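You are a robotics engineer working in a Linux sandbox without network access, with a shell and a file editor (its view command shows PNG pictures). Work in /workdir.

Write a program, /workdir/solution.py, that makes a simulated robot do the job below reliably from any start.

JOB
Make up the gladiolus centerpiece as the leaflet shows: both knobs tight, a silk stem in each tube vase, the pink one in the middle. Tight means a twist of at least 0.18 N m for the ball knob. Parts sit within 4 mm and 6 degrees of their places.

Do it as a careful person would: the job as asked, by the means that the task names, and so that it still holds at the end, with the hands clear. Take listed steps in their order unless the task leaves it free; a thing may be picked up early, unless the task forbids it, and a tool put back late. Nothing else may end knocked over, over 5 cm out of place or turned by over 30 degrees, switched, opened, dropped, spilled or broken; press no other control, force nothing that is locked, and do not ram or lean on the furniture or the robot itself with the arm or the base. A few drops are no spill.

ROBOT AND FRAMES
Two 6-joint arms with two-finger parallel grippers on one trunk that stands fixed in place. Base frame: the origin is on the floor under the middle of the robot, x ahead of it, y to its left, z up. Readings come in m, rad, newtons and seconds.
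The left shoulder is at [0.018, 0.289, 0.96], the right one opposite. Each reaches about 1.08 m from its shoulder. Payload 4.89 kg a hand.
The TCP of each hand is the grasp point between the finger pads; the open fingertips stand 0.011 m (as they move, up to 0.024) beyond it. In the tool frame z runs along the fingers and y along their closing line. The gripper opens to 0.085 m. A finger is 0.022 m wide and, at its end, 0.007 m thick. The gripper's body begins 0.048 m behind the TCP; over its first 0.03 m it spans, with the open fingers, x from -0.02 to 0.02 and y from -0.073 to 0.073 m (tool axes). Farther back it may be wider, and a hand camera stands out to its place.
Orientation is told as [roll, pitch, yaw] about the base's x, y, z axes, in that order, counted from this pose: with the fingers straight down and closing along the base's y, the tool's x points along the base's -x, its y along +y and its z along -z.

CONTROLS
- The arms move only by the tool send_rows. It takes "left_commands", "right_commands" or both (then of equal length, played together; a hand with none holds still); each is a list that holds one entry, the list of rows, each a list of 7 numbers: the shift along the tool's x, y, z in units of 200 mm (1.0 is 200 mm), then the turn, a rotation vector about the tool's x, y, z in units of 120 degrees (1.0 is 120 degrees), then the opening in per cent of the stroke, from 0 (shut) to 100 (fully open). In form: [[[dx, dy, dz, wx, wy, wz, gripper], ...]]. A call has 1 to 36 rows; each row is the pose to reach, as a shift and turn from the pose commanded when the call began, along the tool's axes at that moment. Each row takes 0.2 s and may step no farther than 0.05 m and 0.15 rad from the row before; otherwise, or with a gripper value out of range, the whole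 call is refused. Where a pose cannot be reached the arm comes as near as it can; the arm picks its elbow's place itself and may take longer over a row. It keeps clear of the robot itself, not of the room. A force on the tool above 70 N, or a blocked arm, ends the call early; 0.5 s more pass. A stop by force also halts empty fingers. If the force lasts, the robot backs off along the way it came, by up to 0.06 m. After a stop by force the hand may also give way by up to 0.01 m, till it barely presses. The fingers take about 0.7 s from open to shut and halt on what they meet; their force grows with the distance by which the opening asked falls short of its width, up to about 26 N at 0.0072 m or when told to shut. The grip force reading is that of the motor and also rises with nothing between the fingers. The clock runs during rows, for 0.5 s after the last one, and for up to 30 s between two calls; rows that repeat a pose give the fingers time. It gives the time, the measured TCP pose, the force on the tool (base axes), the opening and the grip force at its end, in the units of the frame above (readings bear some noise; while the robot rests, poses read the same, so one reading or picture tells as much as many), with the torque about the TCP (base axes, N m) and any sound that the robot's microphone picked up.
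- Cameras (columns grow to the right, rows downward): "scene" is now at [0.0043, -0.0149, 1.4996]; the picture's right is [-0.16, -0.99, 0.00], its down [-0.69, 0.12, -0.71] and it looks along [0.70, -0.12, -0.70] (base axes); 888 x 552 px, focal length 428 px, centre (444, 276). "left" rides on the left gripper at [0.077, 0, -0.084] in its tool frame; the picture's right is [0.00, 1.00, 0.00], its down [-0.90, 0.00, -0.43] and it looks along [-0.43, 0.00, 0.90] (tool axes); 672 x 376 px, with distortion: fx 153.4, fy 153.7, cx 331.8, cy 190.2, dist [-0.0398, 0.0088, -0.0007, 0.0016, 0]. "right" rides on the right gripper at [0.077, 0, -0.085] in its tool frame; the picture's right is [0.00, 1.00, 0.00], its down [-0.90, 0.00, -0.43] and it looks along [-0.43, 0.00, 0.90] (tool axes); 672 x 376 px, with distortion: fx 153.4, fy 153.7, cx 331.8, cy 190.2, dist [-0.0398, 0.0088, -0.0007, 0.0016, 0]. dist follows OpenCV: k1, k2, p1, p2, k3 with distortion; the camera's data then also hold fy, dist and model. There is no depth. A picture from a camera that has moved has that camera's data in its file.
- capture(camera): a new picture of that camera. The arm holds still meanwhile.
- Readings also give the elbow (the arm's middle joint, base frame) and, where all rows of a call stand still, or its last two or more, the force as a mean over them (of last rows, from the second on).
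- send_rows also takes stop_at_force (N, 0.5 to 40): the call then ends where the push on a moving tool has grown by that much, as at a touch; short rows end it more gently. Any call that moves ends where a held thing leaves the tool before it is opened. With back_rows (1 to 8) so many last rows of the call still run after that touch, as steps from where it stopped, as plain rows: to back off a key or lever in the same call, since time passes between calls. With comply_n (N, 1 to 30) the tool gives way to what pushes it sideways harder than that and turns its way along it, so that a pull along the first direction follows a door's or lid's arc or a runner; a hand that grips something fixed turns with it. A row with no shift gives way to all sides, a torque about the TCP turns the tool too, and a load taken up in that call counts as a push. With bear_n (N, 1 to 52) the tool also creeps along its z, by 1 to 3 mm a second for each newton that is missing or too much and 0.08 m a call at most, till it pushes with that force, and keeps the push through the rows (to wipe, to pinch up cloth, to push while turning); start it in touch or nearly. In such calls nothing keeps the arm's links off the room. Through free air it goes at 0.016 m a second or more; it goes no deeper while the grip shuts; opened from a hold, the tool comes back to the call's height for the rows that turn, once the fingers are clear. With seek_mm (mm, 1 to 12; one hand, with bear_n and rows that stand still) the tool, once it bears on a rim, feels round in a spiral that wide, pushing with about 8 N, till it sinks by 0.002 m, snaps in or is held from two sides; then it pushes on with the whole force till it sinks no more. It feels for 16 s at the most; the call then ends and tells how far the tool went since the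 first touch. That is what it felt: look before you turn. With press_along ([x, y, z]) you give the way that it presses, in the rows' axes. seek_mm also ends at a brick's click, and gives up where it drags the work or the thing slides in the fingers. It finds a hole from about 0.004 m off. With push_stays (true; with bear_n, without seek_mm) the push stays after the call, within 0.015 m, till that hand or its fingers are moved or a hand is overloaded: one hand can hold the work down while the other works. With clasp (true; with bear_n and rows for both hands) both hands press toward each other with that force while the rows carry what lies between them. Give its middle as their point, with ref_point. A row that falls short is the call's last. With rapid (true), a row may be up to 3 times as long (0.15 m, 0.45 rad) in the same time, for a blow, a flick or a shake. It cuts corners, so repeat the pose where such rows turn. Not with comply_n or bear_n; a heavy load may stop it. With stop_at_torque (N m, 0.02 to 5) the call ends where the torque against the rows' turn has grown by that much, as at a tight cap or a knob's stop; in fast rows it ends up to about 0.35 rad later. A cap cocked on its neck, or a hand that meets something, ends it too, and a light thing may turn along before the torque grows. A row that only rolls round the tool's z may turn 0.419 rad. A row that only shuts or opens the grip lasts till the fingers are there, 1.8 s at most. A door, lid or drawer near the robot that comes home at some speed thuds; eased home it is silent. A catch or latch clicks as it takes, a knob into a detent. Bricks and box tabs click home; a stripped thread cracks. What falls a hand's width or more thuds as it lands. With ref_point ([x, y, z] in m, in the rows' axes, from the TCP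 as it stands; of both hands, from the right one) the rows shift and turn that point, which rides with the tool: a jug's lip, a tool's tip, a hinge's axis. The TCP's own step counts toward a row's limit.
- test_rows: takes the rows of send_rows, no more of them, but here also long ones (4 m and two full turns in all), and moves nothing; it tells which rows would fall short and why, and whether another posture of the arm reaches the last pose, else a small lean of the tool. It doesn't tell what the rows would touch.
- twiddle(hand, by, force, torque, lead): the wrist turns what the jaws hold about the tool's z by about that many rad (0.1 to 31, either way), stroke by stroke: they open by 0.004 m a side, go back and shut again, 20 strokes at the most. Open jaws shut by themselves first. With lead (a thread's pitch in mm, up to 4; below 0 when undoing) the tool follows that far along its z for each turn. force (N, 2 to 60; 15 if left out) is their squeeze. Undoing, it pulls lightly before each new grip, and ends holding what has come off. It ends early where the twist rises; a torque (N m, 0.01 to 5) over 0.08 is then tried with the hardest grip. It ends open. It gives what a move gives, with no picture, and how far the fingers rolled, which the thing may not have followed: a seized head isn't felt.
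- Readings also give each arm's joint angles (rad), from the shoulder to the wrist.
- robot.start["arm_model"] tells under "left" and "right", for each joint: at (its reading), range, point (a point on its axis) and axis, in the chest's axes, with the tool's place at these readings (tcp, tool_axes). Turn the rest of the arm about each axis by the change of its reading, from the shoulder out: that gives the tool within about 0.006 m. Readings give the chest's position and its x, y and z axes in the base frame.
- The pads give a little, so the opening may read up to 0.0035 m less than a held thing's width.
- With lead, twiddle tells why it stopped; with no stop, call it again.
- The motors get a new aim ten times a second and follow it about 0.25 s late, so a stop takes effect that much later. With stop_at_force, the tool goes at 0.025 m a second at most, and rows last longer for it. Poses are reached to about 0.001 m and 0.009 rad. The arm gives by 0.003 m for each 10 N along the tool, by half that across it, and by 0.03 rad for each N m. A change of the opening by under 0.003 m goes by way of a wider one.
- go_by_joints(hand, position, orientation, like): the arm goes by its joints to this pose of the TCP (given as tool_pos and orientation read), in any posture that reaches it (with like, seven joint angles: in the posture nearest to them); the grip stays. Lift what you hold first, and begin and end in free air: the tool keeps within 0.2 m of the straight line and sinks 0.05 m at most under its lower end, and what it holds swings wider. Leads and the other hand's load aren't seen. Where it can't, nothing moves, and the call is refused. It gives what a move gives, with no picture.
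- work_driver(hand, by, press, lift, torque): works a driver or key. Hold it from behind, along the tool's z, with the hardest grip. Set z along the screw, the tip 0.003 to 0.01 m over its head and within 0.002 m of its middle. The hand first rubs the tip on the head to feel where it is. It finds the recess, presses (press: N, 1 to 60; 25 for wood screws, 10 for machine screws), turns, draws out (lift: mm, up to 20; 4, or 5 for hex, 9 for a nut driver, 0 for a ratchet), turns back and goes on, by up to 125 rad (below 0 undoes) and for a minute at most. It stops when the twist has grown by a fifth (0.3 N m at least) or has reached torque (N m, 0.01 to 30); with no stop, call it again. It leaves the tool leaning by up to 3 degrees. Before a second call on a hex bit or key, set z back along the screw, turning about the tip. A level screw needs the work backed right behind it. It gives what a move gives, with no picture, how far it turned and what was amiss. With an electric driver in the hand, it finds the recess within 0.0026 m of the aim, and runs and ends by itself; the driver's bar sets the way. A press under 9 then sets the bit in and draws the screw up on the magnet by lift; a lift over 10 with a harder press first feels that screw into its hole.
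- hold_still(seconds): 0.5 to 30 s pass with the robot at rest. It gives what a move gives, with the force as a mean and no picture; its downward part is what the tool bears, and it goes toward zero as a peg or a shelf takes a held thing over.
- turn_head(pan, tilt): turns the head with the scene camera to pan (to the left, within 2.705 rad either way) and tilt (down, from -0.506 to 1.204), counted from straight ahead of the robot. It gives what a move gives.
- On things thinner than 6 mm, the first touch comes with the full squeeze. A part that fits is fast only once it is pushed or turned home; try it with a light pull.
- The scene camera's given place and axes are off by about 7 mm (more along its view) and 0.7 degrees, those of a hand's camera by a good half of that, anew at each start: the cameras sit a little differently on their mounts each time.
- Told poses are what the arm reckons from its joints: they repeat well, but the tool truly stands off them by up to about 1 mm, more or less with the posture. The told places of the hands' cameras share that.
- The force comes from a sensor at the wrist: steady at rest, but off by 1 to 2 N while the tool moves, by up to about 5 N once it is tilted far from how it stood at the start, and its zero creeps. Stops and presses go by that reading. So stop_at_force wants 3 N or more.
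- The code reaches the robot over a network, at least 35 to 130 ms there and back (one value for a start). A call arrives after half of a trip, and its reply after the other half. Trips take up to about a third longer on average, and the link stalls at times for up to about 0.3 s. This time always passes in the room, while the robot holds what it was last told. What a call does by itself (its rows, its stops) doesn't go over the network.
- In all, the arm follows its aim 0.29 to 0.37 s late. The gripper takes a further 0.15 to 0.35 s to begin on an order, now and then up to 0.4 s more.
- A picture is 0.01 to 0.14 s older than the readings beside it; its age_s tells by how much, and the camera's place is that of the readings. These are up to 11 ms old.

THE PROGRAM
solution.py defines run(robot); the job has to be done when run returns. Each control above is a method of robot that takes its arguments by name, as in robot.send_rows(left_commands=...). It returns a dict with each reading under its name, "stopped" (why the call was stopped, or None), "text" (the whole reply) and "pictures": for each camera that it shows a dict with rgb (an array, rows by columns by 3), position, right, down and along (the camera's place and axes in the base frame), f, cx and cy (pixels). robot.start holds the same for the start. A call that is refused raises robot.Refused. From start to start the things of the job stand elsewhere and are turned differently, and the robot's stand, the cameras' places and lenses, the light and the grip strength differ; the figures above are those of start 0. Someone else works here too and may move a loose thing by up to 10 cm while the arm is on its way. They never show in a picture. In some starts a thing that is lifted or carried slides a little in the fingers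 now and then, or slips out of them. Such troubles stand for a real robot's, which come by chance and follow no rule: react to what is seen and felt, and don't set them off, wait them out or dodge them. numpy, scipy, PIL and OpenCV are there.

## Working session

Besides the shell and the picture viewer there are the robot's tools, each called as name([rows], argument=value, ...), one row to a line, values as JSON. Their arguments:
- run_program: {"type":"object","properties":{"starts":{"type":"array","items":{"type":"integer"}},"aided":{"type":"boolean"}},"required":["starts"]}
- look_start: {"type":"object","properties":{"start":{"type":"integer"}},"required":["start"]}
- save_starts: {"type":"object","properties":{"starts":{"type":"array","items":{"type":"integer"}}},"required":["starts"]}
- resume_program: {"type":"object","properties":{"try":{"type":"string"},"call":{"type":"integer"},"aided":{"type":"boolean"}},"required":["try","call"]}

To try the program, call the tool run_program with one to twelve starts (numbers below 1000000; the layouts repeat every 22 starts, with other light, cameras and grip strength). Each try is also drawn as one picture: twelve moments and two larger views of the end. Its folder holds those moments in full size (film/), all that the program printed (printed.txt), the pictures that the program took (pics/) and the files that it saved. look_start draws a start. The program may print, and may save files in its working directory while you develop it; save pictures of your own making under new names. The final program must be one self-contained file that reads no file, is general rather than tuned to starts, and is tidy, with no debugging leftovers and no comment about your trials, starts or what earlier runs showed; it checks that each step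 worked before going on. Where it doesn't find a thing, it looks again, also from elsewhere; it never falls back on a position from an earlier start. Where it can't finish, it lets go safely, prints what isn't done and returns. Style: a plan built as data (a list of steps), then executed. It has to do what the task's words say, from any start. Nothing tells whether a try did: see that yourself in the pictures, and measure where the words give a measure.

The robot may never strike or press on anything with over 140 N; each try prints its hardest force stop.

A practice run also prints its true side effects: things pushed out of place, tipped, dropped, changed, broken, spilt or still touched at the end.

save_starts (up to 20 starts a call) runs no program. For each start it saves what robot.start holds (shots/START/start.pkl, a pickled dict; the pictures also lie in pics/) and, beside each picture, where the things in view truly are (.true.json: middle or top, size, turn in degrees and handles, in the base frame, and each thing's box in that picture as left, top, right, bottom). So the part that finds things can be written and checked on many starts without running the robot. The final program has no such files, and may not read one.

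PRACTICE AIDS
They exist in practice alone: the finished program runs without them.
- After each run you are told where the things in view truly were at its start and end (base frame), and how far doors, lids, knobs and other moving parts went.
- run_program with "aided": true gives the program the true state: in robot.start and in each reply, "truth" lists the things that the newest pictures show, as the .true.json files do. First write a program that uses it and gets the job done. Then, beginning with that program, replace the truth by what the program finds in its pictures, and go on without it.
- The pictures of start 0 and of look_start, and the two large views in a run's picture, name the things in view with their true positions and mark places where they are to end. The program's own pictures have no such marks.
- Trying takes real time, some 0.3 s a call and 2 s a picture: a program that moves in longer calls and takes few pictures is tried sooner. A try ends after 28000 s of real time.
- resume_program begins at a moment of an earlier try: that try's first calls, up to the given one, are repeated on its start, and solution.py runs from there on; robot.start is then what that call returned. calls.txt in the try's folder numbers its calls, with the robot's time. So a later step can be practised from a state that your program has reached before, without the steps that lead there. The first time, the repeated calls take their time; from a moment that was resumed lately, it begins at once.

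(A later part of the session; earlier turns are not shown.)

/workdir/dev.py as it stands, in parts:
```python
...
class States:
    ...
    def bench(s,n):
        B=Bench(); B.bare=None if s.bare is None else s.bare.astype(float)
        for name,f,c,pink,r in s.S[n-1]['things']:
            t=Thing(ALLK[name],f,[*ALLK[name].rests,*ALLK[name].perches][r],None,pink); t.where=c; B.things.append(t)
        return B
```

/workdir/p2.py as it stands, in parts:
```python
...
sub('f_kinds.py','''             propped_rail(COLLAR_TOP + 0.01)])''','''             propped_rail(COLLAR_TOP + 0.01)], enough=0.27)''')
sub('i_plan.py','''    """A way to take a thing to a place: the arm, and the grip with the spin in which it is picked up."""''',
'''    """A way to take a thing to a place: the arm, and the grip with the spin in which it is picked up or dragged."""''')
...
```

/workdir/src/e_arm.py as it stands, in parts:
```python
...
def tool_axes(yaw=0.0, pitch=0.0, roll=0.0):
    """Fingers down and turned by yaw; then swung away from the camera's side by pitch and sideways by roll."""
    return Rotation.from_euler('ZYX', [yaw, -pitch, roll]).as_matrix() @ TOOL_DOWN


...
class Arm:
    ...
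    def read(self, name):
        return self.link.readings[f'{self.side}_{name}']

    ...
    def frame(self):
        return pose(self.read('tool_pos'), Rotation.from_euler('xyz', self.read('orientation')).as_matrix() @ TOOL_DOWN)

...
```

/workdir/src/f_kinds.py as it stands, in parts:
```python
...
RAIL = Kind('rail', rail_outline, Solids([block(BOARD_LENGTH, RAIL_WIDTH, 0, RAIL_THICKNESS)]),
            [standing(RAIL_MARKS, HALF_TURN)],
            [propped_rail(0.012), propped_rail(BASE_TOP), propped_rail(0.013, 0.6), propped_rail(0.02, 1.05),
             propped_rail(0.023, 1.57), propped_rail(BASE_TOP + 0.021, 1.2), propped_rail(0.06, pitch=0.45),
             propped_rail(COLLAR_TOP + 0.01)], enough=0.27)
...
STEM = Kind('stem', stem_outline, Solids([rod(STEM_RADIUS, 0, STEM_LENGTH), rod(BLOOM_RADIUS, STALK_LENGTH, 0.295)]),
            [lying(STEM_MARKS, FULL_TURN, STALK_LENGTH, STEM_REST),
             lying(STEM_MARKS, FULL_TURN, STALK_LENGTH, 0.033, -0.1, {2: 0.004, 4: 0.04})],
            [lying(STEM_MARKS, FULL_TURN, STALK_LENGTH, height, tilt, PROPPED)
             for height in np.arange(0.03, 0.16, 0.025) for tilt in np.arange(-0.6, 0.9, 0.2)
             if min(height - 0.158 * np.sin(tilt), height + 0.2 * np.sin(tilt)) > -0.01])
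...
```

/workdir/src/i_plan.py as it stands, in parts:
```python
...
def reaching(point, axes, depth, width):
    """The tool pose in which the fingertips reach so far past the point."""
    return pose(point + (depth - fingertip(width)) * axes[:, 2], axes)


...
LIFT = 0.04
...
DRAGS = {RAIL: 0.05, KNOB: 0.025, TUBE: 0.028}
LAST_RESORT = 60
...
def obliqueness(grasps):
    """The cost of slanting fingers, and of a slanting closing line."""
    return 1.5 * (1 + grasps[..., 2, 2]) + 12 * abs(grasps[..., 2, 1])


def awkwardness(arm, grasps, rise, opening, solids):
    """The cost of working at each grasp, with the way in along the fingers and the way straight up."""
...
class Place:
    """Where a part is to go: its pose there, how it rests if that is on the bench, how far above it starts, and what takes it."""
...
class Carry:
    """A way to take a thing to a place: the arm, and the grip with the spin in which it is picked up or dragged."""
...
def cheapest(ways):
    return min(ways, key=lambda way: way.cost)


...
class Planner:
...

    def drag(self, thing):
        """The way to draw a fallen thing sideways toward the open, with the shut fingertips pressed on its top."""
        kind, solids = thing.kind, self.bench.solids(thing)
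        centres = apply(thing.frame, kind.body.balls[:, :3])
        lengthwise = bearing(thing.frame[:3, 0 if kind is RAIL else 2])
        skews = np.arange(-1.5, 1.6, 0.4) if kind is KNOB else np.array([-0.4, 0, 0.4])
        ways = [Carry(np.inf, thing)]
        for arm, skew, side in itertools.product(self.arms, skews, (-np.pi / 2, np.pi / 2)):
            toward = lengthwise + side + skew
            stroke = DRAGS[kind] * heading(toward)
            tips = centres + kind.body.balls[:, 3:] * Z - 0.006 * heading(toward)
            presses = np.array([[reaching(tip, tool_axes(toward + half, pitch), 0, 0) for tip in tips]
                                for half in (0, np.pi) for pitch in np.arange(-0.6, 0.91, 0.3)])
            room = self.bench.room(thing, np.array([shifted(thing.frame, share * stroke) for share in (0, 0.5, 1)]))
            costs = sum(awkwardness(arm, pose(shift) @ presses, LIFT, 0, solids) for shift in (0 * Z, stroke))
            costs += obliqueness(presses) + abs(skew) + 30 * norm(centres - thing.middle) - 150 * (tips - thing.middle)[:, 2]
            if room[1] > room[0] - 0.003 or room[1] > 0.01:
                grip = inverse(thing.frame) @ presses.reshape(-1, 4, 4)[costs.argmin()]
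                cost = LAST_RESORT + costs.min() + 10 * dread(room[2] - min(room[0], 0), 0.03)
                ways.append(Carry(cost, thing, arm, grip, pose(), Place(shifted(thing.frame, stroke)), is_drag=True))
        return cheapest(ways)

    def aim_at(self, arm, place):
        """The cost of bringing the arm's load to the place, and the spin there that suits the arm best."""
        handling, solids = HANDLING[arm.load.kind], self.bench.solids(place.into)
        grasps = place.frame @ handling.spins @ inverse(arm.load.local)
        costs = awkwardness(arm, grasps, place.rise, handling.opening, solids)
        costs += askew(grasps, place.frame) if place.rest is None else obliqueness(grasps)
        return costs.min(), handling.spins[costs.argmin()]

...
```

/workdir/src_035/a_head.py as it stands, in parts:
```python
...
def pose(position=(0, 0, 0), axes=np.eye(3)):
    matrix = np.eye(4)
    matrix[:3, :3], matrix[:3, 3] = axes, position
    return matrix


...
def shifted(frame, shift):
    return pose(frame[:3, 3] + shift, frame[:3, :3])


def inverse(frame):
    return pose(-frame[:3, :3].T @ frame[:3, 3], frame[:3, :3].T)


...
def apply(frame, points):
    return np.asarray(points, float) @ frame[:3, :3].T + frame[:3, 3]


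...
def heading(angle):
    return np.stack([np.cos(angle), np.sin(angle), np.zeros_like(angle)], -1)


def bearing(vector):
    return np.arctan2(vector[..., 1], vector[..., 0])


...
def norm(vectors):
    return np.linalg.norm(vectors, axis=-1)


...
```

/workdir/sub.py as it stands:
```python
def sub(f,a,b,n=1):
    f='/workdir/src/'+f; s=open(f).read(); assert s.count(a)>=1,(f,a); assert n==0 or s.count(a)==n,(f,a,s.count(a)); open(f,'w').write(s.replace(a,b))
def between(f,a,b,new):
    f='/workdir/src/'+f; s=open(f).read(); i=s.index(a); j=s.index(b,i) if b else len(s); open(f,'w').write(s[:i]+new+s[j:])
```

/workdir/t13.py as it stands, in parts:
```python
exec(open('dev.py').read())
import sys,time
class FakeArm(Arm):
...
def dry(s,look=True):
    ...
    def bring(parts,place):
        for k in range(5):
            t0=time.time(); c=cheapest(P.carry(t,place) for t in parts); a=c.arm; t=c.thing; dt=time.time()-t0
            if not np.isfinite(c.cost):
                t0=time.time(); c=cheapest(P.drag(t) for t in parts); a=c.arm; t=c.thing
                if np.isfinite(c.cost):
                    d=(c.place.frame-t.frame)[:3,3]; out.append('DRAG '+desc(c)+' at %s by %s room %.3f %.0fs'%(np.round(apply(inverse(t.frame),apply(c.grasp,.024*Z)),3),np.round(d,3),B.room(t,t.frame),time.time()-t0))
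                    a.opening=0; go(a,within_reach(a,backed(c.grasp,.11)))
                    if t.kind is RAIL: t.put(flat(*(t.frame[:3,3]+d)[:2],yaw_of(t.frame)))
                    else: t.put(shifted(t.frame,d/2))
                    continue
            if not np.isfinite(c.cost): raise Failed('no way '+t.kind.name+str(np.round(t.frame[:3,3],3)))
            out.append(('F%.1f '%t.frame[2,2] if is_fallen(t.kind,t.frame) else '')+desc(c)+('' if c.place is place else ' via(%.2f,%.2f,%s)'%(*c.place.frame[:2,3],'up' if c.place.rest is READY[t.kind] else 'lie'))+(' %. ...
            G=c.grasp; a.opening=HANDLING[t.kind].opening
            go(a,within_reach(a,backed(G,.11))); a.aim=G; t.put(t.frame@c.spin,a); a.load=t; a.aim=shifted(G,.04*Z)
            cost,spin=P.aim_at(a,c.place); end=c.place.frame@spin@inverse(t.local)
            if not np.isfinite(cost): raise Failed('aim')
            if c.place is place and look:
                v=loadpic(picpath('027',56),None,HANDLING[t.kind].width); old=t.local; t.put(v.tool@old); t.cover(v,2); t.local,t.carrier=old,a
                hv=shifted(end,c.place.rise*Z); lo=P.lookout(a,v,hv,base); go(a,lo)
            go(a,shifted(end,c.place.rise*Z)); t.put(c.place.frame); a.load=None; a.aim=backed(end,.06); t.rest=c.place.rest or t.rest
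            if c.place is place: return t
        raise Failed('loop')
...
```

```bash
cd /workdir; python3 - <<'EOF'
from sub import *
between('i_plan.py','    def drag(self, thing):','    def aim_at(self','''    def drag(self, thing):
        """The way to draw a fallen thing toward the open, rather sideways, with the shut fingertips pressed on its top."""
        kind, solids, balls = thing.kind, self.bench.solids(thing), thing.kind.body.balls
        tops = apply(thing.frame, balls[:, :3]) + balls[:, 3:] * Z
        unsuited = 30 * norm(tops - thing.middle) - 150 * (tops[:, 2] - tops[:, 2].max()) * (kind is RAIL)
        ways = [Carry(np.inf, thing)]
        for angle in np.radians(range(0, 360, 30)):
            toward = bearing(thing.frame[:3, 0 if kind is RAIL else 2]) + angle
            stroke = DRAGS[kind] * heading(toward)
            room = self.bench.room(thing, np.array([shifted(thing.frame, share * stroke) for share in (0, 0.5, 1, 2, 4)]))
            if room[1:3].min() < min(room[0] - 0.003, 0.01):
                continue
            presses = np.array([[reaching(top - 0.006 * heading(toward), tool_axes(yaw, pitch), 0, 0) for top in tops]
                                for yaw in (toward, toward + np.pi) for pitch in np.arange(-0.6, 0.91, 0.3)])
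            for arm in self.arms:
                costs = sum(awkwardness(arm, pose(shift) @ presses, LIFT, 0, solids) for shift in (0 * Z, stroke))
                costs += obliqueness(presses) + unsuited + 2 * abs(np.cos(angle)) + 10 * np.exp(-room[2:] / 0.03).mean()
                grip = inverse(thing.frame) @ presses.reshape(-1, 4, 4)[costs.argmin()]
                ways.append(Carry(LAST_RESORT + costs.min(), thing, arm, grip, pose(), Place(shifted(thing.frame, stroke)), True))
        return cheapest(ways)

''')
s=open('t13.py').read()
s=s.replace("for k in range(5):","for k in range(7):").replace("if not np.isfinite(c.cost):\n                t0","if not np.isfinite(c.cost) or FORCE and FORCE.pop():\n                t0").replace("import sys,time","import sys,time,os; FORCE=[1]*int(os.environ.get('DRAG',0))")
open('t13.py','w').write(s)
EOF
python3 t13.py d19 d14 d15 d16 d18 d21 d12_21 d12_50 d7_57 2>&1 | sed 's/ | sv [rl]([-0-9. ]*)//g' | cut -c1-700; DRAG=1 python3 t13.py d67 | cut -c1-300
```

```text
d19 r c0.7 p0.00 x0.000 r0.00 | K | l c2.3 p0.00 | turn r c1.6 p0.00 | F0.2 l c7.1 p0.60 via(0.74,0.10,up) | r c2.3 p0.00 | turn r c1.4 p0.00 | T | r c1.6 p0.20 | l c1.8 p0.40 | FAILED no way tube vase[ 0.911 -0.171  0.776] 8
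d14 slide r c0.0 p0.00[-0.08  0.   -0.32] | K | r c2.9 p0.00 | turn r c1.9 p0.00 | l c2.2 p0.00 | turn r c1.5 p0.00 | T | r c1.3 p0.00 | r c1.4 p0.20 | l c1.8 p0.60 | S | r c2.2 p0.30 | r c2.3 p0.30 | r c0.6 p0.30 4
Traceback (most recent call last):
  File "/workdir/t13.py", line 76, in <module>
    t0=time.time(); o=dry(s); print(s,' | '.join(o),round(time.time()-t0),flush=True)
                      ~~~^^^
  File "/workdir/t13.py", line 71, in dry
    t=bring(B.loose(STEM),Place(base.frame@shifted(Seat(STEM,n).local,.017*Z),rise=.152,into=u)); t.put(t.frame,base); side(t)
  File "/workdir/t13.py", line 33, in bring
    t0=time.time(); c=cheapest(P.drag(t) for t in parts); a=c.arm; t=c.thing
                      ~~~~~~~~^^^^^^^^^^^^^^^^^^^^^^^^^^
  File "/workdir/src/i_plan.py", line 159, in cheapest
    return min(ways, key=lambda way: way.cost)
  File "/workdir/t13.py", line 33, in <genexpr>
    t0=time.time(); c=cheapest(P.drag(t) for t in parts); a=c.arm; t=c.thing
                               ~~~~~~^^^
  File "/workdir/src/i_plan.py", line 242, in drag
    stroke = DRAGS[kind] * heading(toward)
             ~~~~~^^^^^^
KeyError: Kind(name='stem', outline=<function stem_outline at 0x7f32a002c180>, body=<__main__.Solids object at 0x7f32a08add00>, rests=[Rest(height=0.037, poses=array([[[ 2.22044605e-16,  0.00000000e+00,  1.00000000e+00,
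         -1.58000000e-01],
        [ 0.00000000e+00,  1.00000000e+00,  0.00000000e+00,
          0.00000000e+00],
        [-1.00000000e+00,  0.00000000e+00,  2.22044605e-16,
         -3.50830476e-17],
        [ 0.00000000e+00,  0.00000000e+00,  0.00000000e+00,
          1.00000000e+00]]]), marks=[(Cue(mix=(-1, 1.3, -0.3), surroundings=0.03, level=0.15), 1.0, array([[-1.53000000e-01,  0.00000000e+00, -3.39728246e-17],
       [-1.39818182e-01,  0.00000000e+00, -3.10458729e-17],
       [-1.26636364e-01,  0.00000000e+00, -2.81189213e-17],
       [-1.13454545e-01,  0.00000000e+00, -2.51919697e-17],
       [-1.00272727e-01,  0.00000000e+00, -2.22650181e-17],
       [-8.70909091e-02,  0.00000000e+00, -1.93380665e-17],
       [-7.39090909e-02,  0.00000000e+00, -1.64111149e-17],
       [-6.07272727e-02,  0.00000000e+00, -1.34841633e-17],
       [-4.75454545e-02,  0.00000000e+00, -1.05572117e-17],
       [-3.43636364e-02,  0.00000000e+00, -7.63026006e-18],
       [-2.11818182e-02,  0.00000000e+00, -4.70330845e-18],
       [-8.00000000e-03,  0.00000000e+00, -1.77635684e-18]])), (Cue(mix=(-1, 1.3, -0.3), surroundings=0.03, level=0.15), -0.3, array([[-1.70000000e-01,  0.00000000e+00, -3.77475828e-17],
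       [-1.78000000e-01,  0.00000000e+00, -3.95239397e-17]])), (Cue(mix=(0, -1, 1), surroundings=0.25, level=0.15), 0.5, array([[ 1.70000000e-02, -1.20000000e-02,  3.77475828e-18],
       [ 4.07500000e-02, -1.20000000e-02,  9.04831765e-18],
       [ 6.45000000e-02, -1.20000000e-02,  1.43218770e-17],
       [ 8.82500000e-02, -1.20000000e-02,  1.95954364e-17],
       [ 1.12000000e-01, -1.20000000e-02,  2.48689958e-17],
       [ 1.70000000e-02,  1.20000000e-02,  3.77475828e-18],
       [ 4.07500000e-02,  1.20000000e-02,  9.04831765e-18],
       [ 6.45000000e-02,  1.20000000e-02,  1.43218770e-17],
       [ 8.82500000e-02,  1.20000000e-02,  1.95954364e-17],
       [ 1.12000000e-01,  1.20000000e-02,  2.48689958e-17]]))], yaws=array([0.        , 0.05235988, 0.10471976, 0.15707963, 0.20943951,
       0.26179939, 0.31415927, 0.36651914, 0.41887902, 0.4712389 ,
       0.52359878, 0.57595865, 0.62831853, 0.68067841, 0.73303829,
       0.78539816, 0.83775804, 0.89011792, 0.9424778 , 0.99483767,
       1.04719755, 1.09955743, 1.15191731, 1.20427718, 1.25663706,
       1.30899694, 1.36135682, 1.41371669, 1.46607657, 1.51843645,
       1.57079633, 1.6231562 , 1.67551608, 1.72787596, 1.78023584,
       1.83259571, 1.88495559, 1.93731547, 1.98967535, 2.04203522,
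       2.0943951 , 2.14675498, 2.19911486, 2.25147474, 2.30383461,
       2.35619449, 2.40855437, 2.46091425, 2.51327412, 2.565634  ,
       2.61799388, 2.67035376, 2.72271363, 2.77507351, 2.82743339,
       2.87979327, 2.93215314, 2.98451302, 3.0368729 , 3.08923278,
       3.14159265, 3.19395253, 3.24631241, 3.29867229, 3.35103216,
       3.40339204, 3.45575192, 3.5081118 , 3.56047167, 3.61283155,
       3.66519143, 3.71755131, 3.76991118, 3.82227106, 3.87463094,
       3.92699082, 3.97935069, 4.03171057, 4.08407045, 4.13643033,
       4.1887902 , 4.24115008, 4.29350996, 4.34586984, 4.39822972,
       4.45058959, 4.50294947, 4.55530935, 4.60766923, 4.6600291 ,
       4.71238898, 4.76474886, 4.81710874, 4.86946861, 4.92182849,
       4.97418837, 5.02654825, 5.07890812, 5.131268  , 5.18362788,
       5.23598776, 5.28834763, 5.34070751, 5.39306739, 5.44542727,
       5.49778714, 5.55014702, 5.6025069 , 5.65486678, 5.70722665,
       5.75958653, 5.81194641, 5.86430629, 5.91666616, 5.96902604,
       6.02138592, 6.0737458 , 6.12610567, 6.17846555, 6.23082543]), freedom={0: 0.02, 1: 0.02, 2: 0.0003, 5: 0.2}, play={}), Rest(height=0.033, poses=array([[[-0.09983342,  0.        ,  0.99500417, -0.15721066],
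        [ 0.        ,  1.        ,  0.        ,  0.        ],
        [-0.99500417,  0.        , -0.09983342,  0.01577368],
        [ 0.        ,  0.        ,  0.        ,  1.        ]]]), marks=[(Cue(mix=(-1, 1.3, -0.3), surroundings=0.03, level=0.15), 1.0, array([[-0.15223564,  0.        ,  0.01527451],
       [-0.13911967,  0.        ,  0.01395853],
       [-0.12600371,  0.        ,  0.01264254],
       [-0.11288775,  0.        ,  0.01132655],
       [-0.09977178,  0.        ,  0.01001057],
       [-0.08665582,  0.        ,  0.00869458],
       [-0.07353985,  0.        ,  0.0073786 ],
       [-0.06042389,  0.        ,  0.00606261],
       [-0.04730793,  0.        ,  0.00474663],
       [-0.03419196,  0.        ,  0.00343064],
       [-0.021076  ,  0.        ,  0.00211465],
       [-0.00796003,  0.        ,  0.00079867]])), (Cue(mix=(-1, 1.3, -0.3), surroundings=0.03, level=0.15), -0.3, array([[-0.16915071,  0.        ,  0.01697168],
       [-0.17711074,  0.        ,  0.01777035]])), (Cue(mix=(0, -1, 1), surroundings=0.25, level=0.15), 0.5, array([[ 0.01691507, -0.012     , -0.00169717],
       [ 0.04054642, -0.012     , -0.00406821],
       [ 0.06417777, -0.012     , -0.00643926],
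       [ 0.08780912, -0.012     , -0.0088103 ],
       [ 0.11144047, -0.012     , -0.01118134],
       [ 0.01691507,  0.012     , -0.00169717],
       [ 0.04054642,  0.012     , -0.00406821],
       [ 0.06417777,  0.012     , -0.00643926],
       [ 0.08780912,  0.012     , -0.0088103 ],
       [ 0.11144047,  0.012     , -0.01118134]]))], yaws=array([0.        , 0.05235988, 0.10471976, 0.15707963, 0.20943951,
       0.26179939, 0.31415927, 0.36651914, 0.41887902, 0.4712389 ,
       0.52359878, 0.57595865, 0.62831853, 0.68067841, 0.73303829,
       0.78539816, 0.83775804, 0.89011792, 0.9424778 , 0.99483767,
       1.04719755, 1.09955743, 1.15191731, 1.20427718, 1.25663706,
       1.30899694, 1.36135682, 1.41371669, 1.46607657, 1.51843645,
       1.57079633, 1.6231562 , 1.67551608, 1.72787596, 1.78023584,
       1.83259571, 1.88495559, 1.93731547, 1.98967535, 2.04203522,
       2.0943951 , 2.14675498, 2.19911486, 2.25147474, 2.30383461,
       2.35619449, 2.40855437, 2.46091425, 2.51327412, 2.565634  ,
       2.61799388, 2.67035376, 2.72271363, 2.77507351, 2.82743339,
       2.87979327, 2.93215314, 2.98451302, 3.0368729 , 3.08923278,
       3.14159265, 3.19395253, 3.24631241, 3.29867229, 3.35103216,
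       3.40339204, 3.45575192, 3.5081118 , 3.56047167, 3.61283155,
       3.66519143, 3.71755131, 3.76991118, 3.82227106, 3.87463094,
       3.92699082, 3.97935069, 4.03171057, 4.08407045, 4.13643033,
       4.1887902 , 4.24115008, 4.29350996, 4.34586984, 4.39822972,
       4.45058959, 4.50294947, 4.55530935, 4.60766923, 4.6600291 ,
       4.71238898, 4.76474886, 4.81710874, 4.86946861, 4.92182849,
       4.97418837, 5.02654825, 5.07890812, 5.131268  , 5.18362788,
       5.23598776, 5.28834763, 5.34070751, 5.39306739, 5.44542727,
       5.49778714, 5.55014702, 5.6025069 , 5.65486678, 5.70722665,
       5.75958653, 5.81194641, 5.86430629, 5.91666616, 5.96902604,
       6.02138592, 6.0737458 , 6.12610567, 6.17846555, 6.23082543]), freedom={0: 0.02, 1: 0.02, 2: 0.0003, 5: 0.2}, play={2: 0.004, 4: 0.04})], perches=[Rest(height=np.float64(0.03), poses=array([[[-0.19866933,  0.        ,  0.98006658, -0.15485052],
        [ 0.        ,  1.        ,  0.        ,  0.        ],
        [-0.98006658,  0.        , -0.19866933,  0.03138975],
        [ 0.        ,  0.        ,  0.        ,  1.        ]]]), marks=[(Cue(mix=(-1, 1.3, -0.3), surroundings=0.03, level=0.15), 1.0, array([[-0.14995019,  0.        ,  0.03039641],
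       [-0.13703113,  0.        ,  0.02777758],
       [-0.12411207,  0.        ,  0.02515876],
       [-0.11119301,  0.        ,  0.02253994],
       [-0.09827395,  0.        ,  0.01992112],
       [-0.08535489,  0.        ,  0.01730229],
       [-0.07243583,  0.        ,  0.01468347],
       [-0.05951677,  0.        ,  0.01206465],
       [-0.04659771,  0.        ,  0.00944582],
       [-0.03367865,  0.        ,  0.006827  ],
       [-0.02075959,  0.        ,  0.00420818],
       [-0.00784053,  0.        ,  0.00158935]])), (Cue(mix=(-1, 1.3, -0.3), surroundings=0.03, level=0.15), -0.3, array([[-0.16661132,  0.        ,  0.03377379],
       [-0.17445185,  0.        ,  0.03536314]])), (Cue(mix=(0, -1, 1), surroundings=0.25, level=0.15), 0.5, array([[ 0.01666113, -0.012     , -0.00337738],
       [ 0.03993771, -0.012     , -0.00809578],
       [ 0.06321429, -0.012     , -0.01281417],
       [ 0.08649088, -0.012     , -0.01753257],
       [ 0.10976746, -0.012     , -0.02225097],
       [ 0.01666113,  0.012     , -0.00337738],
       [ 0.03993771,  0.012     , -0.00809578],
       [ 0.06321429,  0.012     , -0.01281417],
       [ 0.08649088,  0.012     , -0.01753257],
       [ 0.10976746,  0.012     , -0.02225097]]))], yaws=array([0.        , 0.05235988, 0.10471976, 0.15707963, 0.20943951,
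       0.26179939, 0.31415927, 0.36651914, 0.41887902, 0.4712389 ,
       0.52359878, 0.57595865, 0.62831853, 0.68067841, 0.73303829,
       0.78539816, 0.83775804, 0.89011792, 0.9424778 , 0.99483767,
       1.04719755, 1.09955743, 1.15191731, 1.20427718, 1.25663706,
       1.30899694, 1.36135682, 1.41371669, 1.46607657, 1.51843645,
       1.57079633, 1.6231562 , 1.67551608, 1.72787596, 1.78023584,
       1.83259571, 1.88495559, 1.93731547, 1.98967535, 2.04203522,
       2.0943951 , 2.14675498, 2.19911486, 2.25147474, 2.30383461,
       2.35619449, 2.40855437, 2.46091425, 2.51327412, 2.565634  ,
       2.61799388, 2.67035376, 2.72271363, 2.77507351, 2.82743339,
       2.87979327, 2.93215314, 2.98451302, 3.0368729 , 3.08923278,
       3.14159265, 3.19395253, 3.24631241, 3.29867229, 3.35103216,
       3.40339204, 3.45575192, 3.5081118 , 3.56047167, 3.61283155,
       3.66519143, 3.71755131, 3.76991118, 3.82227106, 3.87463094,
       3.92699082, 3.97935069, 4.03171057, 4.08407045, 4.13643033,
       4.1887902 , 4.24115008, 4.29350996, 4.34586984, 4.39822972,
       4.45058959, 4.50294947, 4.55530935, 4.60766923, 4.6600291 ,
       4.71238898, 4.76474886, 4.81710874, 4.86946861, 4.92182849,
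       4.97418837, 5.02654825, 5.07890812, 5.131268  , 5.18362788,
       5.23598776, 5.28834763, 5.34070751, 5.39306739, 5.44542727,
       5.49778714, 5.55014702, 5.6025069 , 5.65486678, 5.70722665,
       5.75958653, 5.81194641, 5.86430629, 5.91666616, 5.96902604,
       6.02138592, 6.0737458 , 6.12610567, 6.17846555, 6.23082543]), freedom={0: 0.02, 1: 0.02, 2: 0.0003, 5: 0.2}, play={2: 0.012, 4: 0.12}), Rest(height=np.float64(0.03), poses=array([[[ 2.22044605e-16,  0.00000000e+00,  1.00000000e+00,
         -1.58000000e-01],
        [ 0.00000000e+00,  1.00000000e+00,  0.00000000e+00,
          0.00000000e+00],
        [-1.00000000e+00,  0.00000000e+00,  2.22044605e-16,
         -3.50830476e-17],
        [ 0.00000000e+00,  0.00000000e+00,  0.00000000e+00,
          1.00000000e+00]]]), marks=[(Cue(mix=(-1, 1.3, -0.3), surroundings=0.03, level=0.15), 1.0, array([[-1.53000000e-01,  0.00000000e+00, -3.39728246e-17],
       [-1.39818182e-01,  0.00000000e+00, -3.10458729e-17],
       [-1.26636364e-01,  0.00000000e+00, -2.81189213e-17],
       [-1.13454545e-01,  0.00000000e+00, -2.51919697e-17],
       [-1.00272727e-01,  0.00000000e+00, -2.22650181e-17],
       [-8.70909091e-02,  0.00000000e+00, -1.93380665e-17],
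       [-7.39090909e-02,  0.00000000e+00, -1.64111149e-17],
       [-6.07272727e-02,  0.00000000e+00, -1.34841633e-17],
       [-4.75454545e-02,  0.00000000e+00, -1.05572117e-17],
       [-3.43636364e-02,  0.00000000e+00, -7.63026006e-18],
       [-2.11818182e-02,  0.00000000e+00, -4.70330845e-18],
       [-8.00000000e-03,  0.00000000e+00, -1.77635684e-18]])), (Cue(mix=(-1, 1.3, -0.3), surroundings=0.03, level=0.15), -0.3, array([[-1.70000000e-01,  0.00000000e+00, -3.77475828e-17],
       [-1.78000000e-01,  0.00000000e+00, -3.95239397e-17]])), (Cue(mix=(0, -1, 1), surroundings=0.25, level=0.15), 0.5, array([[ 1.70000000e-02, -1.20000000e-02,  3.77475828e-18],
       [ 4.07500000e-02, -1.20000000e-02,  9.04831765e-18],
       [ 6.45000000e-02, -1.20000000e-02,  1.43218770e-17],
       [ 8.82500000e-02, -1.20000000e-02,  1.95954364e-17],
       [ 1.12000000e-01, -1.20000000e-02,  2.48689958e-17],
       [ 1.70000000e-02,  1.20000000e-02,  3.77475828e-18],
       [ 4.07500000e-02,  1.20000000e-02,  9.04831765e-18],
       [ 6.45000000e-02,  1.20000000e-02,  1.43218770e-17],
       [ 8.82500000e-02,  1.20000000e-02,  1.95954364e-17],
       [ 1.12000000e-01,  1.20000000e-02,  2.48689958e-17]]))], yaws=array([0.        , 0.05235988, 0.10471976, 0.15707963, 0.20943951,
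       0.26179939, 0.31415927, 0.36651914, 0.41887902, 0.4712389 ,
       0.52359878, 0.57595865, 0.62831853, 0.68067841, 0.73303829,
       0.78539816, 0.83775804, 0.89011792, 0.9424778 , 0.99483767,
       1.04719755, 1.09955743, 1.15191731, 1.20427718, 1.25663706,
       1.30899694, 1.36135682, 1.41371669, 1.46607657, 1.51843645,
       1.57079633, 1.6231562 , 1.67551608, 1.72787596, 1.78023584,
       1.83259571, 1.88495559, 1.93731547, 1.98967535, 2.04203522,
       2.0943951 , 2.14675498, 2.19911486, 2.25147474, 2.30383461,
       2.35619449, 2.40855437, 2.46091425, 2.51327412, 2.565634  ,
       2.61799388, 2.67035376, 2.72271363, 2.77507351, 2.82743339,
       2.87979327, 2.93215314, 2.98451302, 3.0368729 , 3.08923278,
       3.14159265, 3.19395253, 3.24631241, 3.29867229, 3.35103216,
       3.40339204, 3.45575192, 3.5081118 , 3.56047167, 3.61283155,
       3.66519143, 3.71755131, 3.76991118, 3.82227106, 3.87463094,
       3.92699082, 3.97935069, 4.03171057, 4.08407045, 4.13643033,
       4.1887902 , 4.24115008, 4.29350996, 4.34586984, 4.39822972,
< truncated lines 210-1675 >
..., 1.41371669, 1.46607657, 1.51843645,
       1.57079633, 1.6231562 , 1.67551608, 1.72787596, 1.78023584,
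       1.83259571, 1.88495559, 1.93731547, 1.98967535, 2.04203522,
       2.0943951 , 2.14675498, 2.19911486, 2.25147474, 2.30383461,
       2.35619449, 2.40855437, 2.46091425, 2.51327412, 2.565634  ,
       2.61799388, 2.67035376, 2.72271363, 2.77507351, 2.82743339,
       2.87979327, 2.93215314, 2.98451302, 3.0368729 , 3.08923278,
       3.14159265, 3.19395253, 3.24631241, 3.29867229, 3.35103216,
       3.40339204, 3.45575192, 3.5081118 , 3.56047167, 3.61283155,
       3.66519143, 3.71755131, 3.76991118, 3.82227106, 3.87463094,
       3.92699082, 3.97935069, 4.03171057, 4.08407045, 4.13643033,
       4.1887902 , 4.24115008, 4.29350996, 4.34586984, 4.39822972,
       4.45058959, 4.50294947, 4.55530935, 4.60766923, 4.6600291 ,
       4.71238898, 4.76474886, 4.81710874, 4.86946861, 4.92182849,
       4.97418837, 5.02654825, 5.07890812, 5.131268  , 5.18362788,
       5.23598776, 5.28834763, 5.34070751, 5.39306739, 5.44542727,
       5.49778714, 5.55014702, 5.6025069 , 5.65486678, 5.70722665,
       5.75958653, 5.81194641, 5.86430629, 5.91666616, 5.96902604,
       6.02138592, 6.0737458 , 6.12610567, 6.17846555, 6.23082543]), freedom={0: 0.02, 1: 0.02, 2: 0.0003, 5: 0.2}, play={2: 0.012, 4: 0.12}), Rest(height=np.float64(0.155), poses=array([[[ 0.19866933,  0.        ,  0.98006658, -0.15485052],
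        [ 0.        ,  1.        ,  0.        ,  0.        ],
        [-0.98006658,  0.        ,  0.19866933, -0.03138975],
        [ 0.        ,  0.        ,  0.        ,  1.        ]]]), marks=[(Cue(mix=(-1, 1.3, -0.3), surroundings=0.03, level=0.15), 1.0, array([[-0.14995019,  0.        , -0.03039641],
       [-0.13703113,  0.        , -0.02777758],
       [-0.12411207,  0.        , -0.02515876],
       [-0.11119301,  0.        , -0.02253994],
       [-0.09827395,  0.        , -0.01992112],
       [-0.08535489,  0.        , -0.01730229],
       [-0.07243583,  0.        , -0.01468347],
       [-0.05951677,  0.        , -0.01206465],
       [-0.04659771,  0.        , -0.00944582],
       [-0.03367865,  0.        , -0.006827  ],
       [-0.02075959,  0.        , -0.00420818],
       [-0.00784053,  0.        , -0.00158935]])), (Cue(mix=(-1, 1.3, -0.3), surroundings=0.03, level=0.15), -0.3, array([[-0.16661132,  0.        , -0.03377379],
       [-0.17445185,  0.        , -0.03536314]])), (Cue(mix=(0, -1, 1), surroundings=0.25, level=0.15), 0.5, array([[ 0.01666113, -0.012     ,  0.00337738],
       [ 0.03993771, -0.012     ,  0.00809578],
       [ 0.06321429, -0.012     ,  0.01281417],
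       [ 0.08649088, -0.012     ,  0.01753257],
       [ 0.10976746, -0.012     ,  0.02225097],
       [ 0.01666113,  0.012     ,  0.00337738],
       [ 0.03993771,  0.012     ,  0.00809578],
       [ 0.06321429,  0.012     ,  0.01281417],
       [ 0.08649088,  0.012     ,  0.01753257],
       [ 0.10976746,  0.012     ,  0.02225097]]))], yaws=array([0.        , 0.05235988, 0.10471976, 0.15707963, 0.20943951,
       0.26179939, 0.31415927, 0.36651914, 0.41887902, 0.4712389 ,
       0.52359878, 0.57595865, 0.62831853, 0.68067841, 0.73303829,
       0.78539816, 0.83775804, 0.89011792, 0.9424778 , 0.99483767,
       1.04719755, 1.09955743, 1.15191731, 1.20427718, 1.25663706,
       1.30899694, 1.36135682, 1.41371669, 1.46607657, 1.51843645,
       1.57079633, 1.6231562 , 1.67551608, 1.72787596, 1.78023584,
       1.83259571, 1.88495559, 1.93731547, 1.98967535, 2.04203522,
       2.0943951 , 2.14675498, 2.19911486, 2.25147474, 2.30383461,
       2.35619449, 2.40855437, 2.46091425, 2.51327412, 2.565634  ,
       2.61799388, 2.67035376, 2.72271363, 2.77507351, 2.82743339,
       2.87979327, 2.93215314, 2.98451302, 3.0368729 , 3.08923278,
       3.14159265, 3.19395253, 3.24631241, 3.29867229, 3.35103216,
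       3.40339204, 3.45575192, 3.5081118 , 3.56047167, 3.61283155,
       3.66519143, 3.71755131, 3.76991118, 3.82227106, 3.87463094,
       3.92699082, 3.97935069, 4.03171057, 4.08407045, 4.13643033,
       4.1887902 , 4.24115008, 4.29350996, 4.34586984, 4.39822972,
       4.45058959, 4.50294947, 4.55530935, 4.60766923, 4.6600291 ,
       4.71238898, 4.76474886, 4.81710874, 4.86946861, 4.92182849,
       4.97418837, 5.02654825, 5.07890812, 5.131268  , 5.18362788,
       5.23598776, 5.28834763, 5.34070751, 5.39306739, 5.44542727,
       5.49778714, 5.55014702, 5.6025069 , 5.65486678, 5.70722665,
       5.75958653, 5.81194641, 5.86430629, 5.91666616, 5.96902604,
       6.02138592, 6.0737458 , 6.12610567, 6.17846555, 6.23082543]), freedom={0: 0.02, 1: 0.02, 2: 0.0003, 5: 0.2}, play={2: 0.012, 4: 0.12}), Rest(height=np.float64(0.155), poses=array([[[ 0.38941834,  0.        ,  0.92106099, -0.14552764],
        [ 0.        ,  1.        ,  0.        ,  0.        ],
        [-0.92106099,  0.        ,  0.38941834, -0.0615281 ],
        [ 0.        ,  0.        ,  0.        ,  1.        ]]]), marks=[(Cue(mix=(-1, 1.3, -0.3), surroundings=0.03, level=0.15), 1.0, array([[-0.14092233,  0.        , -0.05958101],
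       [-0.12878107,  0.        , -0.05444776],
       [-0.11663981,  0.        , -0.04931452],
       [-0.10449856,  0.        , -0.04418128],
       [-0.0923573 ,  0.        , -0.03904804],
       [-0.08021604,  0.        , -0.0339148 ],
       [-0.06807478,  0.        , -0.02878156],
       [-0.05593352,  0.        , -0.02364831],
       [-0.04379226,  0.        , -0.01851507],
       [-0.03165101,  0.        , -0.01338183],
       [-0.01950975,  0.        , -0.00824859],
       [-0.00736849,  0.        , -0.00311535]])), (Cue(mix=(-1, 1.3, -0.3), surroundings=0.03, level=0.15), -0.3, array([[-0.15658037,  0.        , -0.06620112],
       [-0.16394886,  0.        , -0.06931646]])), (Cue(mix=(0, -1, 1), surroundings=0.25, level=0.15), 0.5, array([[ 0.01565804, -0.012     ,  0.00662011],
       [ 0.03753324, -0.012     ,  0.0158688 ],
       [ 0.05940843, -0.012     ,  0.02511748],
       [ 0.08128363, -0.012     ,  0.03436617],
       [ 0.10315883, -0.012     ,  0.04361485],
       [ 0.01565804,  0.012     ,  0.00662011],
       [ 0.03753324,  0.012     ,  0.0158688 ],
       [ 0.05940843,  0.012     ,  0.02511748],
       [ 0.08128363,  0.012     ,  0.03436617],
       [ 0.10315883,  0.012     ,  0.04361485]]))], yaws=array([0.        , 0.05235988, 0.10471976, 0.15707963, 0.20943951,
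       0.26179939, 0.31415927, 0.36651914, 0.41887902, 0.4712389 ,
       0.52359878, 0.57595865, 0.62831853, 0.68067841, 0.73303829,
       0.78539816, 0.83775804, 0.89011792, 0.9424778 , 0.99483767,
       1.04719755, 1.09955743, 1.15191731, 1.20427718, 1.25663706,
       1.30899694, 1.36135682, 1.41371669, 1.46607657, 1.51843645,
       1.57079633, 1.6231562 , 1.67551608, 1.72787596, 1.78023584,
       1.83259571, 1.88495559, 1.93731547, 1.98967535, 2.04203522,
       2.0943951 , 2.14675498, 2.19911486, 2.25147474, 2.30383461,
       2.35619449, 2.40855437, 2.46091425, 2.51327412, 2.565634  ,
       2.61799388, 2.67035376, 2.72271363, 2.77507351, 2.82743339,
       2.87979327, 2.93215314, 2.98451302, 3.0368729 , 3.08923278,
       3.14159265, 3.19395253, 3.24631241, 3.29867229, 3.35103216,
       3.40339204, 3.45575192, 3.5081118 , 3.56047167, 3.61283155,
       3.66519143, 3.71755131, 3.76991118, 3.82227106, 3.87463094,
       3.92699082, 3.97935069, 4.03171057, 4.08407045, 4.13643033,
       4.1887902 , 4.24115008, 4.29350996, 4.34586984, 4.39822972,
       4.45058959, 4.50294947, 4.55530935, 4.60766923, 4.6600291 ,
       4.71238898, 4.76474886, 4.81710874, 4.86946861, 4.92182849,
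       4.97418837, 5.02654825, 5.07890812, 5.131268  , 5.18362788,
       5.23598776, 5.28834763, 5.34070751, 5.39306739, 5.44542727,
       5.49778714, 5.55014702, 5.6025069 , 5.65486678, 5.70722665,
       5.75958653, 5.81194641, 5.86430629, 5.91666616, 5.96902604,
       6.02138592, 6.0737458 , 6.12610567, 6.17846555, 6.23082543]), freedom={0: 0.02, 1: 0.02, 2: 0.0003, 5: 0.2}, play={2: 0.012, 4: 0.12}), Rest(height=np.float64(0.155), poses=array([[[ 0.56464247,  0.        ,  0.82533561, -0.13040303],
        [ 0.        ,  1.        ,  0.        ,  0.        ],
        [-0.82533561,  0.        ,  0.56464247, -0.08921351],
        [ 0.        ,  0.        ,  0.        ,  1.        ]]]), marks=[(Cue(mix=(-1, 1.3, -0.3), surroundings=0.03, level=0.15), 1.0, array([[-0.12627635,  0.        , -0.0863903 ],
       [-0.11539693,  0.        , -0.07894728],
       [-0.1045175 ,  0.        , -0.07150427],
       [-0.09363808,  0.        , -0.06406126],
       [-0.08275865,  0.        , -0.05661824],
       [-0.07187923,  0.        , -0.04917523],
       [-0.0609998 ,  0.        , -0.04173221],
       [-0.05012038,  0.        , -0.0342892 ],
       [-0.03924096,  0.        , -0.02684618],
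       [-0.02836153,  0.        , -0.01940317],
       [-0.01748211,  0.        , -0.01196015],
       [-0.00660268,  0.        , -0.00451714]])), (Cue(mix=(-1, 1.3, -0.3), surroundings=0.03, level=0.15), -0.3, array([[-0.14030705,  0.        , -0.09598922],
       [-0.14690974,  0.        , -0.10050636]])), (Cue(mix=(0, -1, 1), surroundings=0.25, level=0.15), 0.5, array([[ 0.01403071, -0.012     ,  0.00959892],
       [ 0.03363243, -0.012     ,  0.02300918],
       [ 0.05323415, -0.012     ,  0.03641944],
       [ 0.07283587, -0.012     ,  0.0498297 ],
       [ 0.09243759, -0.012     ,  0.06323996],
       [ 0.01403071,  0.012     ,  0.00959892],
       [ 0.03363243,  0.012     ,  0.02300918],
       [ 0.05323415,  0.012     ,  0.03641944],
       [ 0.07283587,  0.012     ,  0.0498297 ],
       [ 0.09243759,  0.012     ,  0.06323996]]))], yaws=array([0.        , 0.05235988, 0.10471976, 0.15707963, 0.20943951,
       0.26179939, 0.31415927, 0.36651914, 0.41887902, 0.4712389 ,
       0.52359878, 0.57595865, 0.62831853, 0.68067841, 0.73303829,
       0.78539816, 0.83775804, 0.89011792, 0.9424778 , 0.99483767,
       1.04719755, 1.09955743, 1.15191731, 1.20427718, 1.25663706,
       1.30899694, 1.36135682, 1.41371669, 1.46607657, 1.51843645,
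       1.57079633, 1.6231562 , 1.67551608, 1.72787596, 1.78023584,
       1.83259571, 1.88495559, 1.93731547, 1.98967535, 2.04203522,
       2.0943951 , 2.14675498, 2.19911486, 2.25147474, 2.30383461,
       2.35619449, 2.40855437, 2.46091425, 2.51327412, 2.565634  ,
       2.61799388, 2.67035376, 2.72271363, 2.77507351, 2.82743339,
       2.87979327, 2.93215314, 2.98451302, 3.0368729 , 3.08923278,
       3.14159265, 3.19395253, 3.24631241, 3.29867229, 3.35103216,
       3.40339204, 3.45575192, 3.5081118 , 3.56047167, 3.61283155,
       3.66519143, 3.71755131, 3.76991118, 3.82227106, 3.87463094,
       3.92699082, 3.97935069, 4.03171057, 4.08407045, 4.13643033,
       4.1887902 , 4.24115008, 4.29350996, 4.34586984, 4.39822972,
       4.45058959, 4.50294947, 4.55530935, 4.60766923, 4.6600291 ,
       4.71238898, 4.76474886, 4.81710874, 4.86946861, 4.92182849,
       4.97418837, 5.02654825, 5.07890812, 5.131268  , 5.18362788,
       5.23598776, 5.28834763, 5.34070751, 5.39306739, 5.44542727,
       5.49778714, 5.55014702, 5.6025069 , 5.65486678, 5.70722665,
       5.75958653, 5.81194641, 5.86430629, 5.91666616, 5.96902604,
       6.02138592, 6.0737458 , 6.12610567, 6.17846555, 6.23082543]), freedom={0: 0.02, 1: 0.02, 2: 0.0003, 5: 0.2}, play={2: 0.012, 4: 0.12}), Rest(height=np.float64(0.155), poses=array([[[ 0.71735609,  0.        ,  0.69670671, -0.11007966],
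        [ 0.        ,  1.        ,  0.        ,  0.        ],
        [-0.69670671,  0.        ,  0.71735609, -0.11334226],
        [ 0.        ,  0.        ,  0.        ,  1.        ]]]), marks=[(Cue(mix=(-1, 1.3, -0.3), surroundings=0.03, level=0.15), 1.0, array([[-0.10659613,  0.        , -0.10975548],
       [-0.09741227,  0.        , -0.10029942],
       [-0.0882284 ,  0.        , -0.09084337],
       [-0.07904454,  0.        , -0.08138731],
       [-0.06986068,  0.        , -0.07193125],
       [-0.06067682,  0.        , -0.06247519],
       [-0.05149296,  0.        , -0.05301914],
       [-0.0423091 ,  0.        , -0.04356308],
       [-0.03312524,  0.        , -0.03410702],
       [-0.02394138,  0.        , -0.02465096],
       [-0.01475751,  0.        , -0.01519491],
       [-0.00557365,  0.        , -0.00573885]])), (Cue(mix=(-1, 1.3, -0.3), surroundings=0.03, level=0.15), -0.3, array([[-0.11844014,  0.        , -0.12195054],
       [-0.12401379,  0.        , -0.12768938]])), (Cue(mix=(0, -1, 1), surroundings=0.25, level=0.15), 0.5, array([[ 0.01184401, -0.012     ,  0.01219505],
       [ 0.0283908 , -0.012     ,  0.02923226],
       [ 0.04493758, -0.012     ,  0.04626947],
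       [ 0.06148437, -0.012     ,  0.06330668],
       [ 0.07803115, -0.012     ,  0.08034388],
       [ 0.01184401,  0.012     ,  0.01219505],
       [ 0.0283908 ,  0.012     ,  0.02923226],
       [ 0.04493758,  0.012     ,  0.04626947],
       [ 0.06148437,  0.012     ,  0.06330668],
       [ 0.07803115,  0.012     ,  0.08034388]]))], yaws=array([0.        , 0.05235988, 0.10471976, 0.15707963, 0.20943951,
       0.26179939, 0.31415927, 0.36651914, 0.41887902, 0.4712389 ,
       0.52359878, 0.57595865, 0.62831853, 0.68067841, 0.73303829,
       0.78539816, 0.83775804, 0.89011792, 0.9424778 , 0.99483767,
       1.04719755, 1.09955743, 1.15191731, 1.20427718, 1.25663706,
       1.30899694, 1.36135682, 1.41371669, 1.46607657, 1.51843645,
       1.57079633, 1.6231562 , 1.67551608, 1.72787596, 1.78023584,
       1.83259571, 1.88495559, 1.93731547, 1.98967535, 2.04203522,
       2.0943951 , 2.14675498, 2.19911486, 2.25147474, 2.30383461,
       2.35619449, 2.40855437, 2.46091425, 2.51327412, 2.565634  ,
       2.61799388, 2.67035376, 2.72271363, 2.77507351, 2.82743339,
       2.87979327, 2.93215314, 2.98451302, 3.0368729 , 3.08923278,
       3.14159265, 3.19395253, 3.24631241, 3.29867229, 3.35103216,
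       3.40339204, 3.45575192, 3.5081118 , 3.56047167, 3.61283155,
       3.66519143, 3.71755131, 3.76991118, 3.82227106, 3.87463094,
       3.92699082, 3.97935069, 4.03171057, 4.08407045, 4.13643033,
       4.1887902 , 4.24115008, 4.29350996, 4.34586984, 4.39822972,
       4.45058959, 4.50294947, 4.55530935, 4.60766923, 4.6600291 ,
       4.71238898, 4.76474886, 4.81710874, 4.86946861, 4.92182849,
       4.97418837, 5.02654825, 5.07890812, 5.131268  , 5.18362788,
       5.23598776, 5.28834763, 5.34070751, 5.39306739, 5.44542727,
       5.49778714, 5.55014702, 5.6025069 , 5.65486678, 5.70722665,
       5.75958653, 5.81194641, 5.86430629, 5.91666616, 5.96902604,
       6.02138592, 6.0737458 , 6.12610567, 6.17846555, 6.23082543]), freedom={0: 0.02, 1: 0.02, 2: 0.0003, 5: 0.2}, play={2: 0.012, 4: 0.12})], enough=0.35, sure=0.55)
d67 DRAG r c69.6 p0.00 x-0.012 r-0.29 at [-0.012  0.025  0.008] by [ 0.048 -0.013  0.   ] room 0.002 1s | r c0.4 p0.00 x0.000 r0.00 | K | r c2.2 p0.00 | sv r(-0.13 0.19) | turn r c1.6 p0.00 | r c5.9 p0.60 via(0.78,0.03,up) | r c2.1 p0.00 | sv r(-0.13 0.19) | turn r c1.4 p0.00 | T | r c1.4 p0.20 | sv
```

```bash
cd /workdir; echo 'Kind.__repr__=lambda s:s.name; Rest.__repr__=lambda s:"rest"' >> dev.py; python3 - <<'EOF'
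from sub import *
sub('i_plan.py','pose(shift) @ presses, LIFT, 0, solids)','pose(shift) @ presses, 0, 0, solids)')
s=open('t13.py').read()
s=s.replace("if not np.isfinite(c.cost) or FORCE and FORCE.pop():","if t.kind is not STEM and (not np.isfinite(c.cost) or FORCE and FORCE.pop()):")
open('t13.py','w').write(s)
EOF
python3 t13.py d19 d15 d16 d18 d21 d12_21 d12_50 d7_57 2>&1 | sed 's/ | sv [rl]([-0-9. ]*)//g; s/ | turn [rl] c[0-9.]* p0.00//g' | cut -c1-600 | tail -12
```

```text
d19 r c0.7 p0.00 x0.000 r0.00 | K | l c2.3 p0.00 | F0.2 l c7.1 p0.60 via(0.74,0.10,up) | r c2.3 p0.00 | T | r c1.6 p0.20 | l c1.8 p0.40 | FAILED no way tube vase[ 0.911 -0.171  0.776] 7
d15 r c0.1 p0.00 x0.000 r0.00 | K | l c5.4 p0.00 via(0.78,-0.02,up) | r c2.7 p0.00 | DRAG r c69.2 p0.60 at [-0.013 -0.005  0.013] by [-0.016  0.019  0.   ] room -0.001 0s | DRAG r c66.9 p0.90 at [-0.013 -0.006  0.023] by [-0.024  0.008  0.   ] room -0.001 0s | F0.2 r c8.9 p0.60 via(0.74,-0.00,up) | r c2.1 p0.00 | T | r c1.3 p0.00 | r c1.6 p0.40 | r c1.9 p0.60 | S | r c1.8 p0.30 | r c1.2 p0.30 | FAILED no way stem[ 0.777 -0.191  0.788] 10
d16 FAILED there is no room to bring the stand within reach 0
d18 r c0.0 p0.00 x0.000 r0.00 | slide r c0.0 p0.00[-0.06  0.1   0.8 ] | K | l c2.7 p0.00 | F0.2 r c5.5 p0.30 via(0.74,0.10,up) | r c2.1 p0.00 | T | l c1.8 p0.20 | l c3.3 p0.80 | F-0.0 r c7.3 p0.00 via(0.71,-0.02,lie) | F0.0 l c4.5 p0.15 via(0.72,0.06,up) | r c1.2 p0.00 | (gap 0.009) | S | r c1.2 p0.30 | r c2.5 p0.15 | (gap 0.010) | r c3.3 p0.07 | (gap 0.010) 17
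d21 slide r c0.0 p0.00[-0.05 -0.04  0.16] | K | r c2.5 p0.00 | l c4.7 p0.00 via(0.74,0.04,up) | r c2.1 p0.00 | T | r c1.4 p0.00 | r c1.6 p0.40 | l c1.9 p0.60 | S | r c2.2 p0.30 | r c1.2 p0.30 | l c7.1 p0.27 | (gap 0.010) 6
d12_21 K | l c6.5 p0.30 via(0.81,0.21,up) | l c2.5 p0.00 | F0.2 r c6.7 p0.45 via(0.68,-0.03,up) | r c2.3 p0.00 | T | r c1.5 p0.20 | r c1.6 p0.20 | r c1.8 p0.40 | S | r c2.0 p0.15 | r c2.2 p0.30 | r c1.2 p0.30 8
d12_50 K | F0.2 l c6.3 p0.45 via(0.81,0.21,up) 3s | l c2.5 p0.00 | F0.2 r c7.4 p0.45 via(0.68,-0.03,up) | r c2.3 p0.00 | T | r c1.5 p0.20 | r c1.6 p0.20 | r c1.8 p0.40 | S | r c2.0 p0.15 | r c2.3 p0.30 | r c1.2 p0.30 11
d7_57 K | F0.2 r c8.6 p0.60 via(0.77,0.01,up) | r c2.0 p0.00 | T | r c1.6 p0.40 | r c1.8 p0.60 | l c1.7 p0.40 | S | r c2.1 p0.30 | r c2.3 p0.30 | r c0.6 p0.30 4
```

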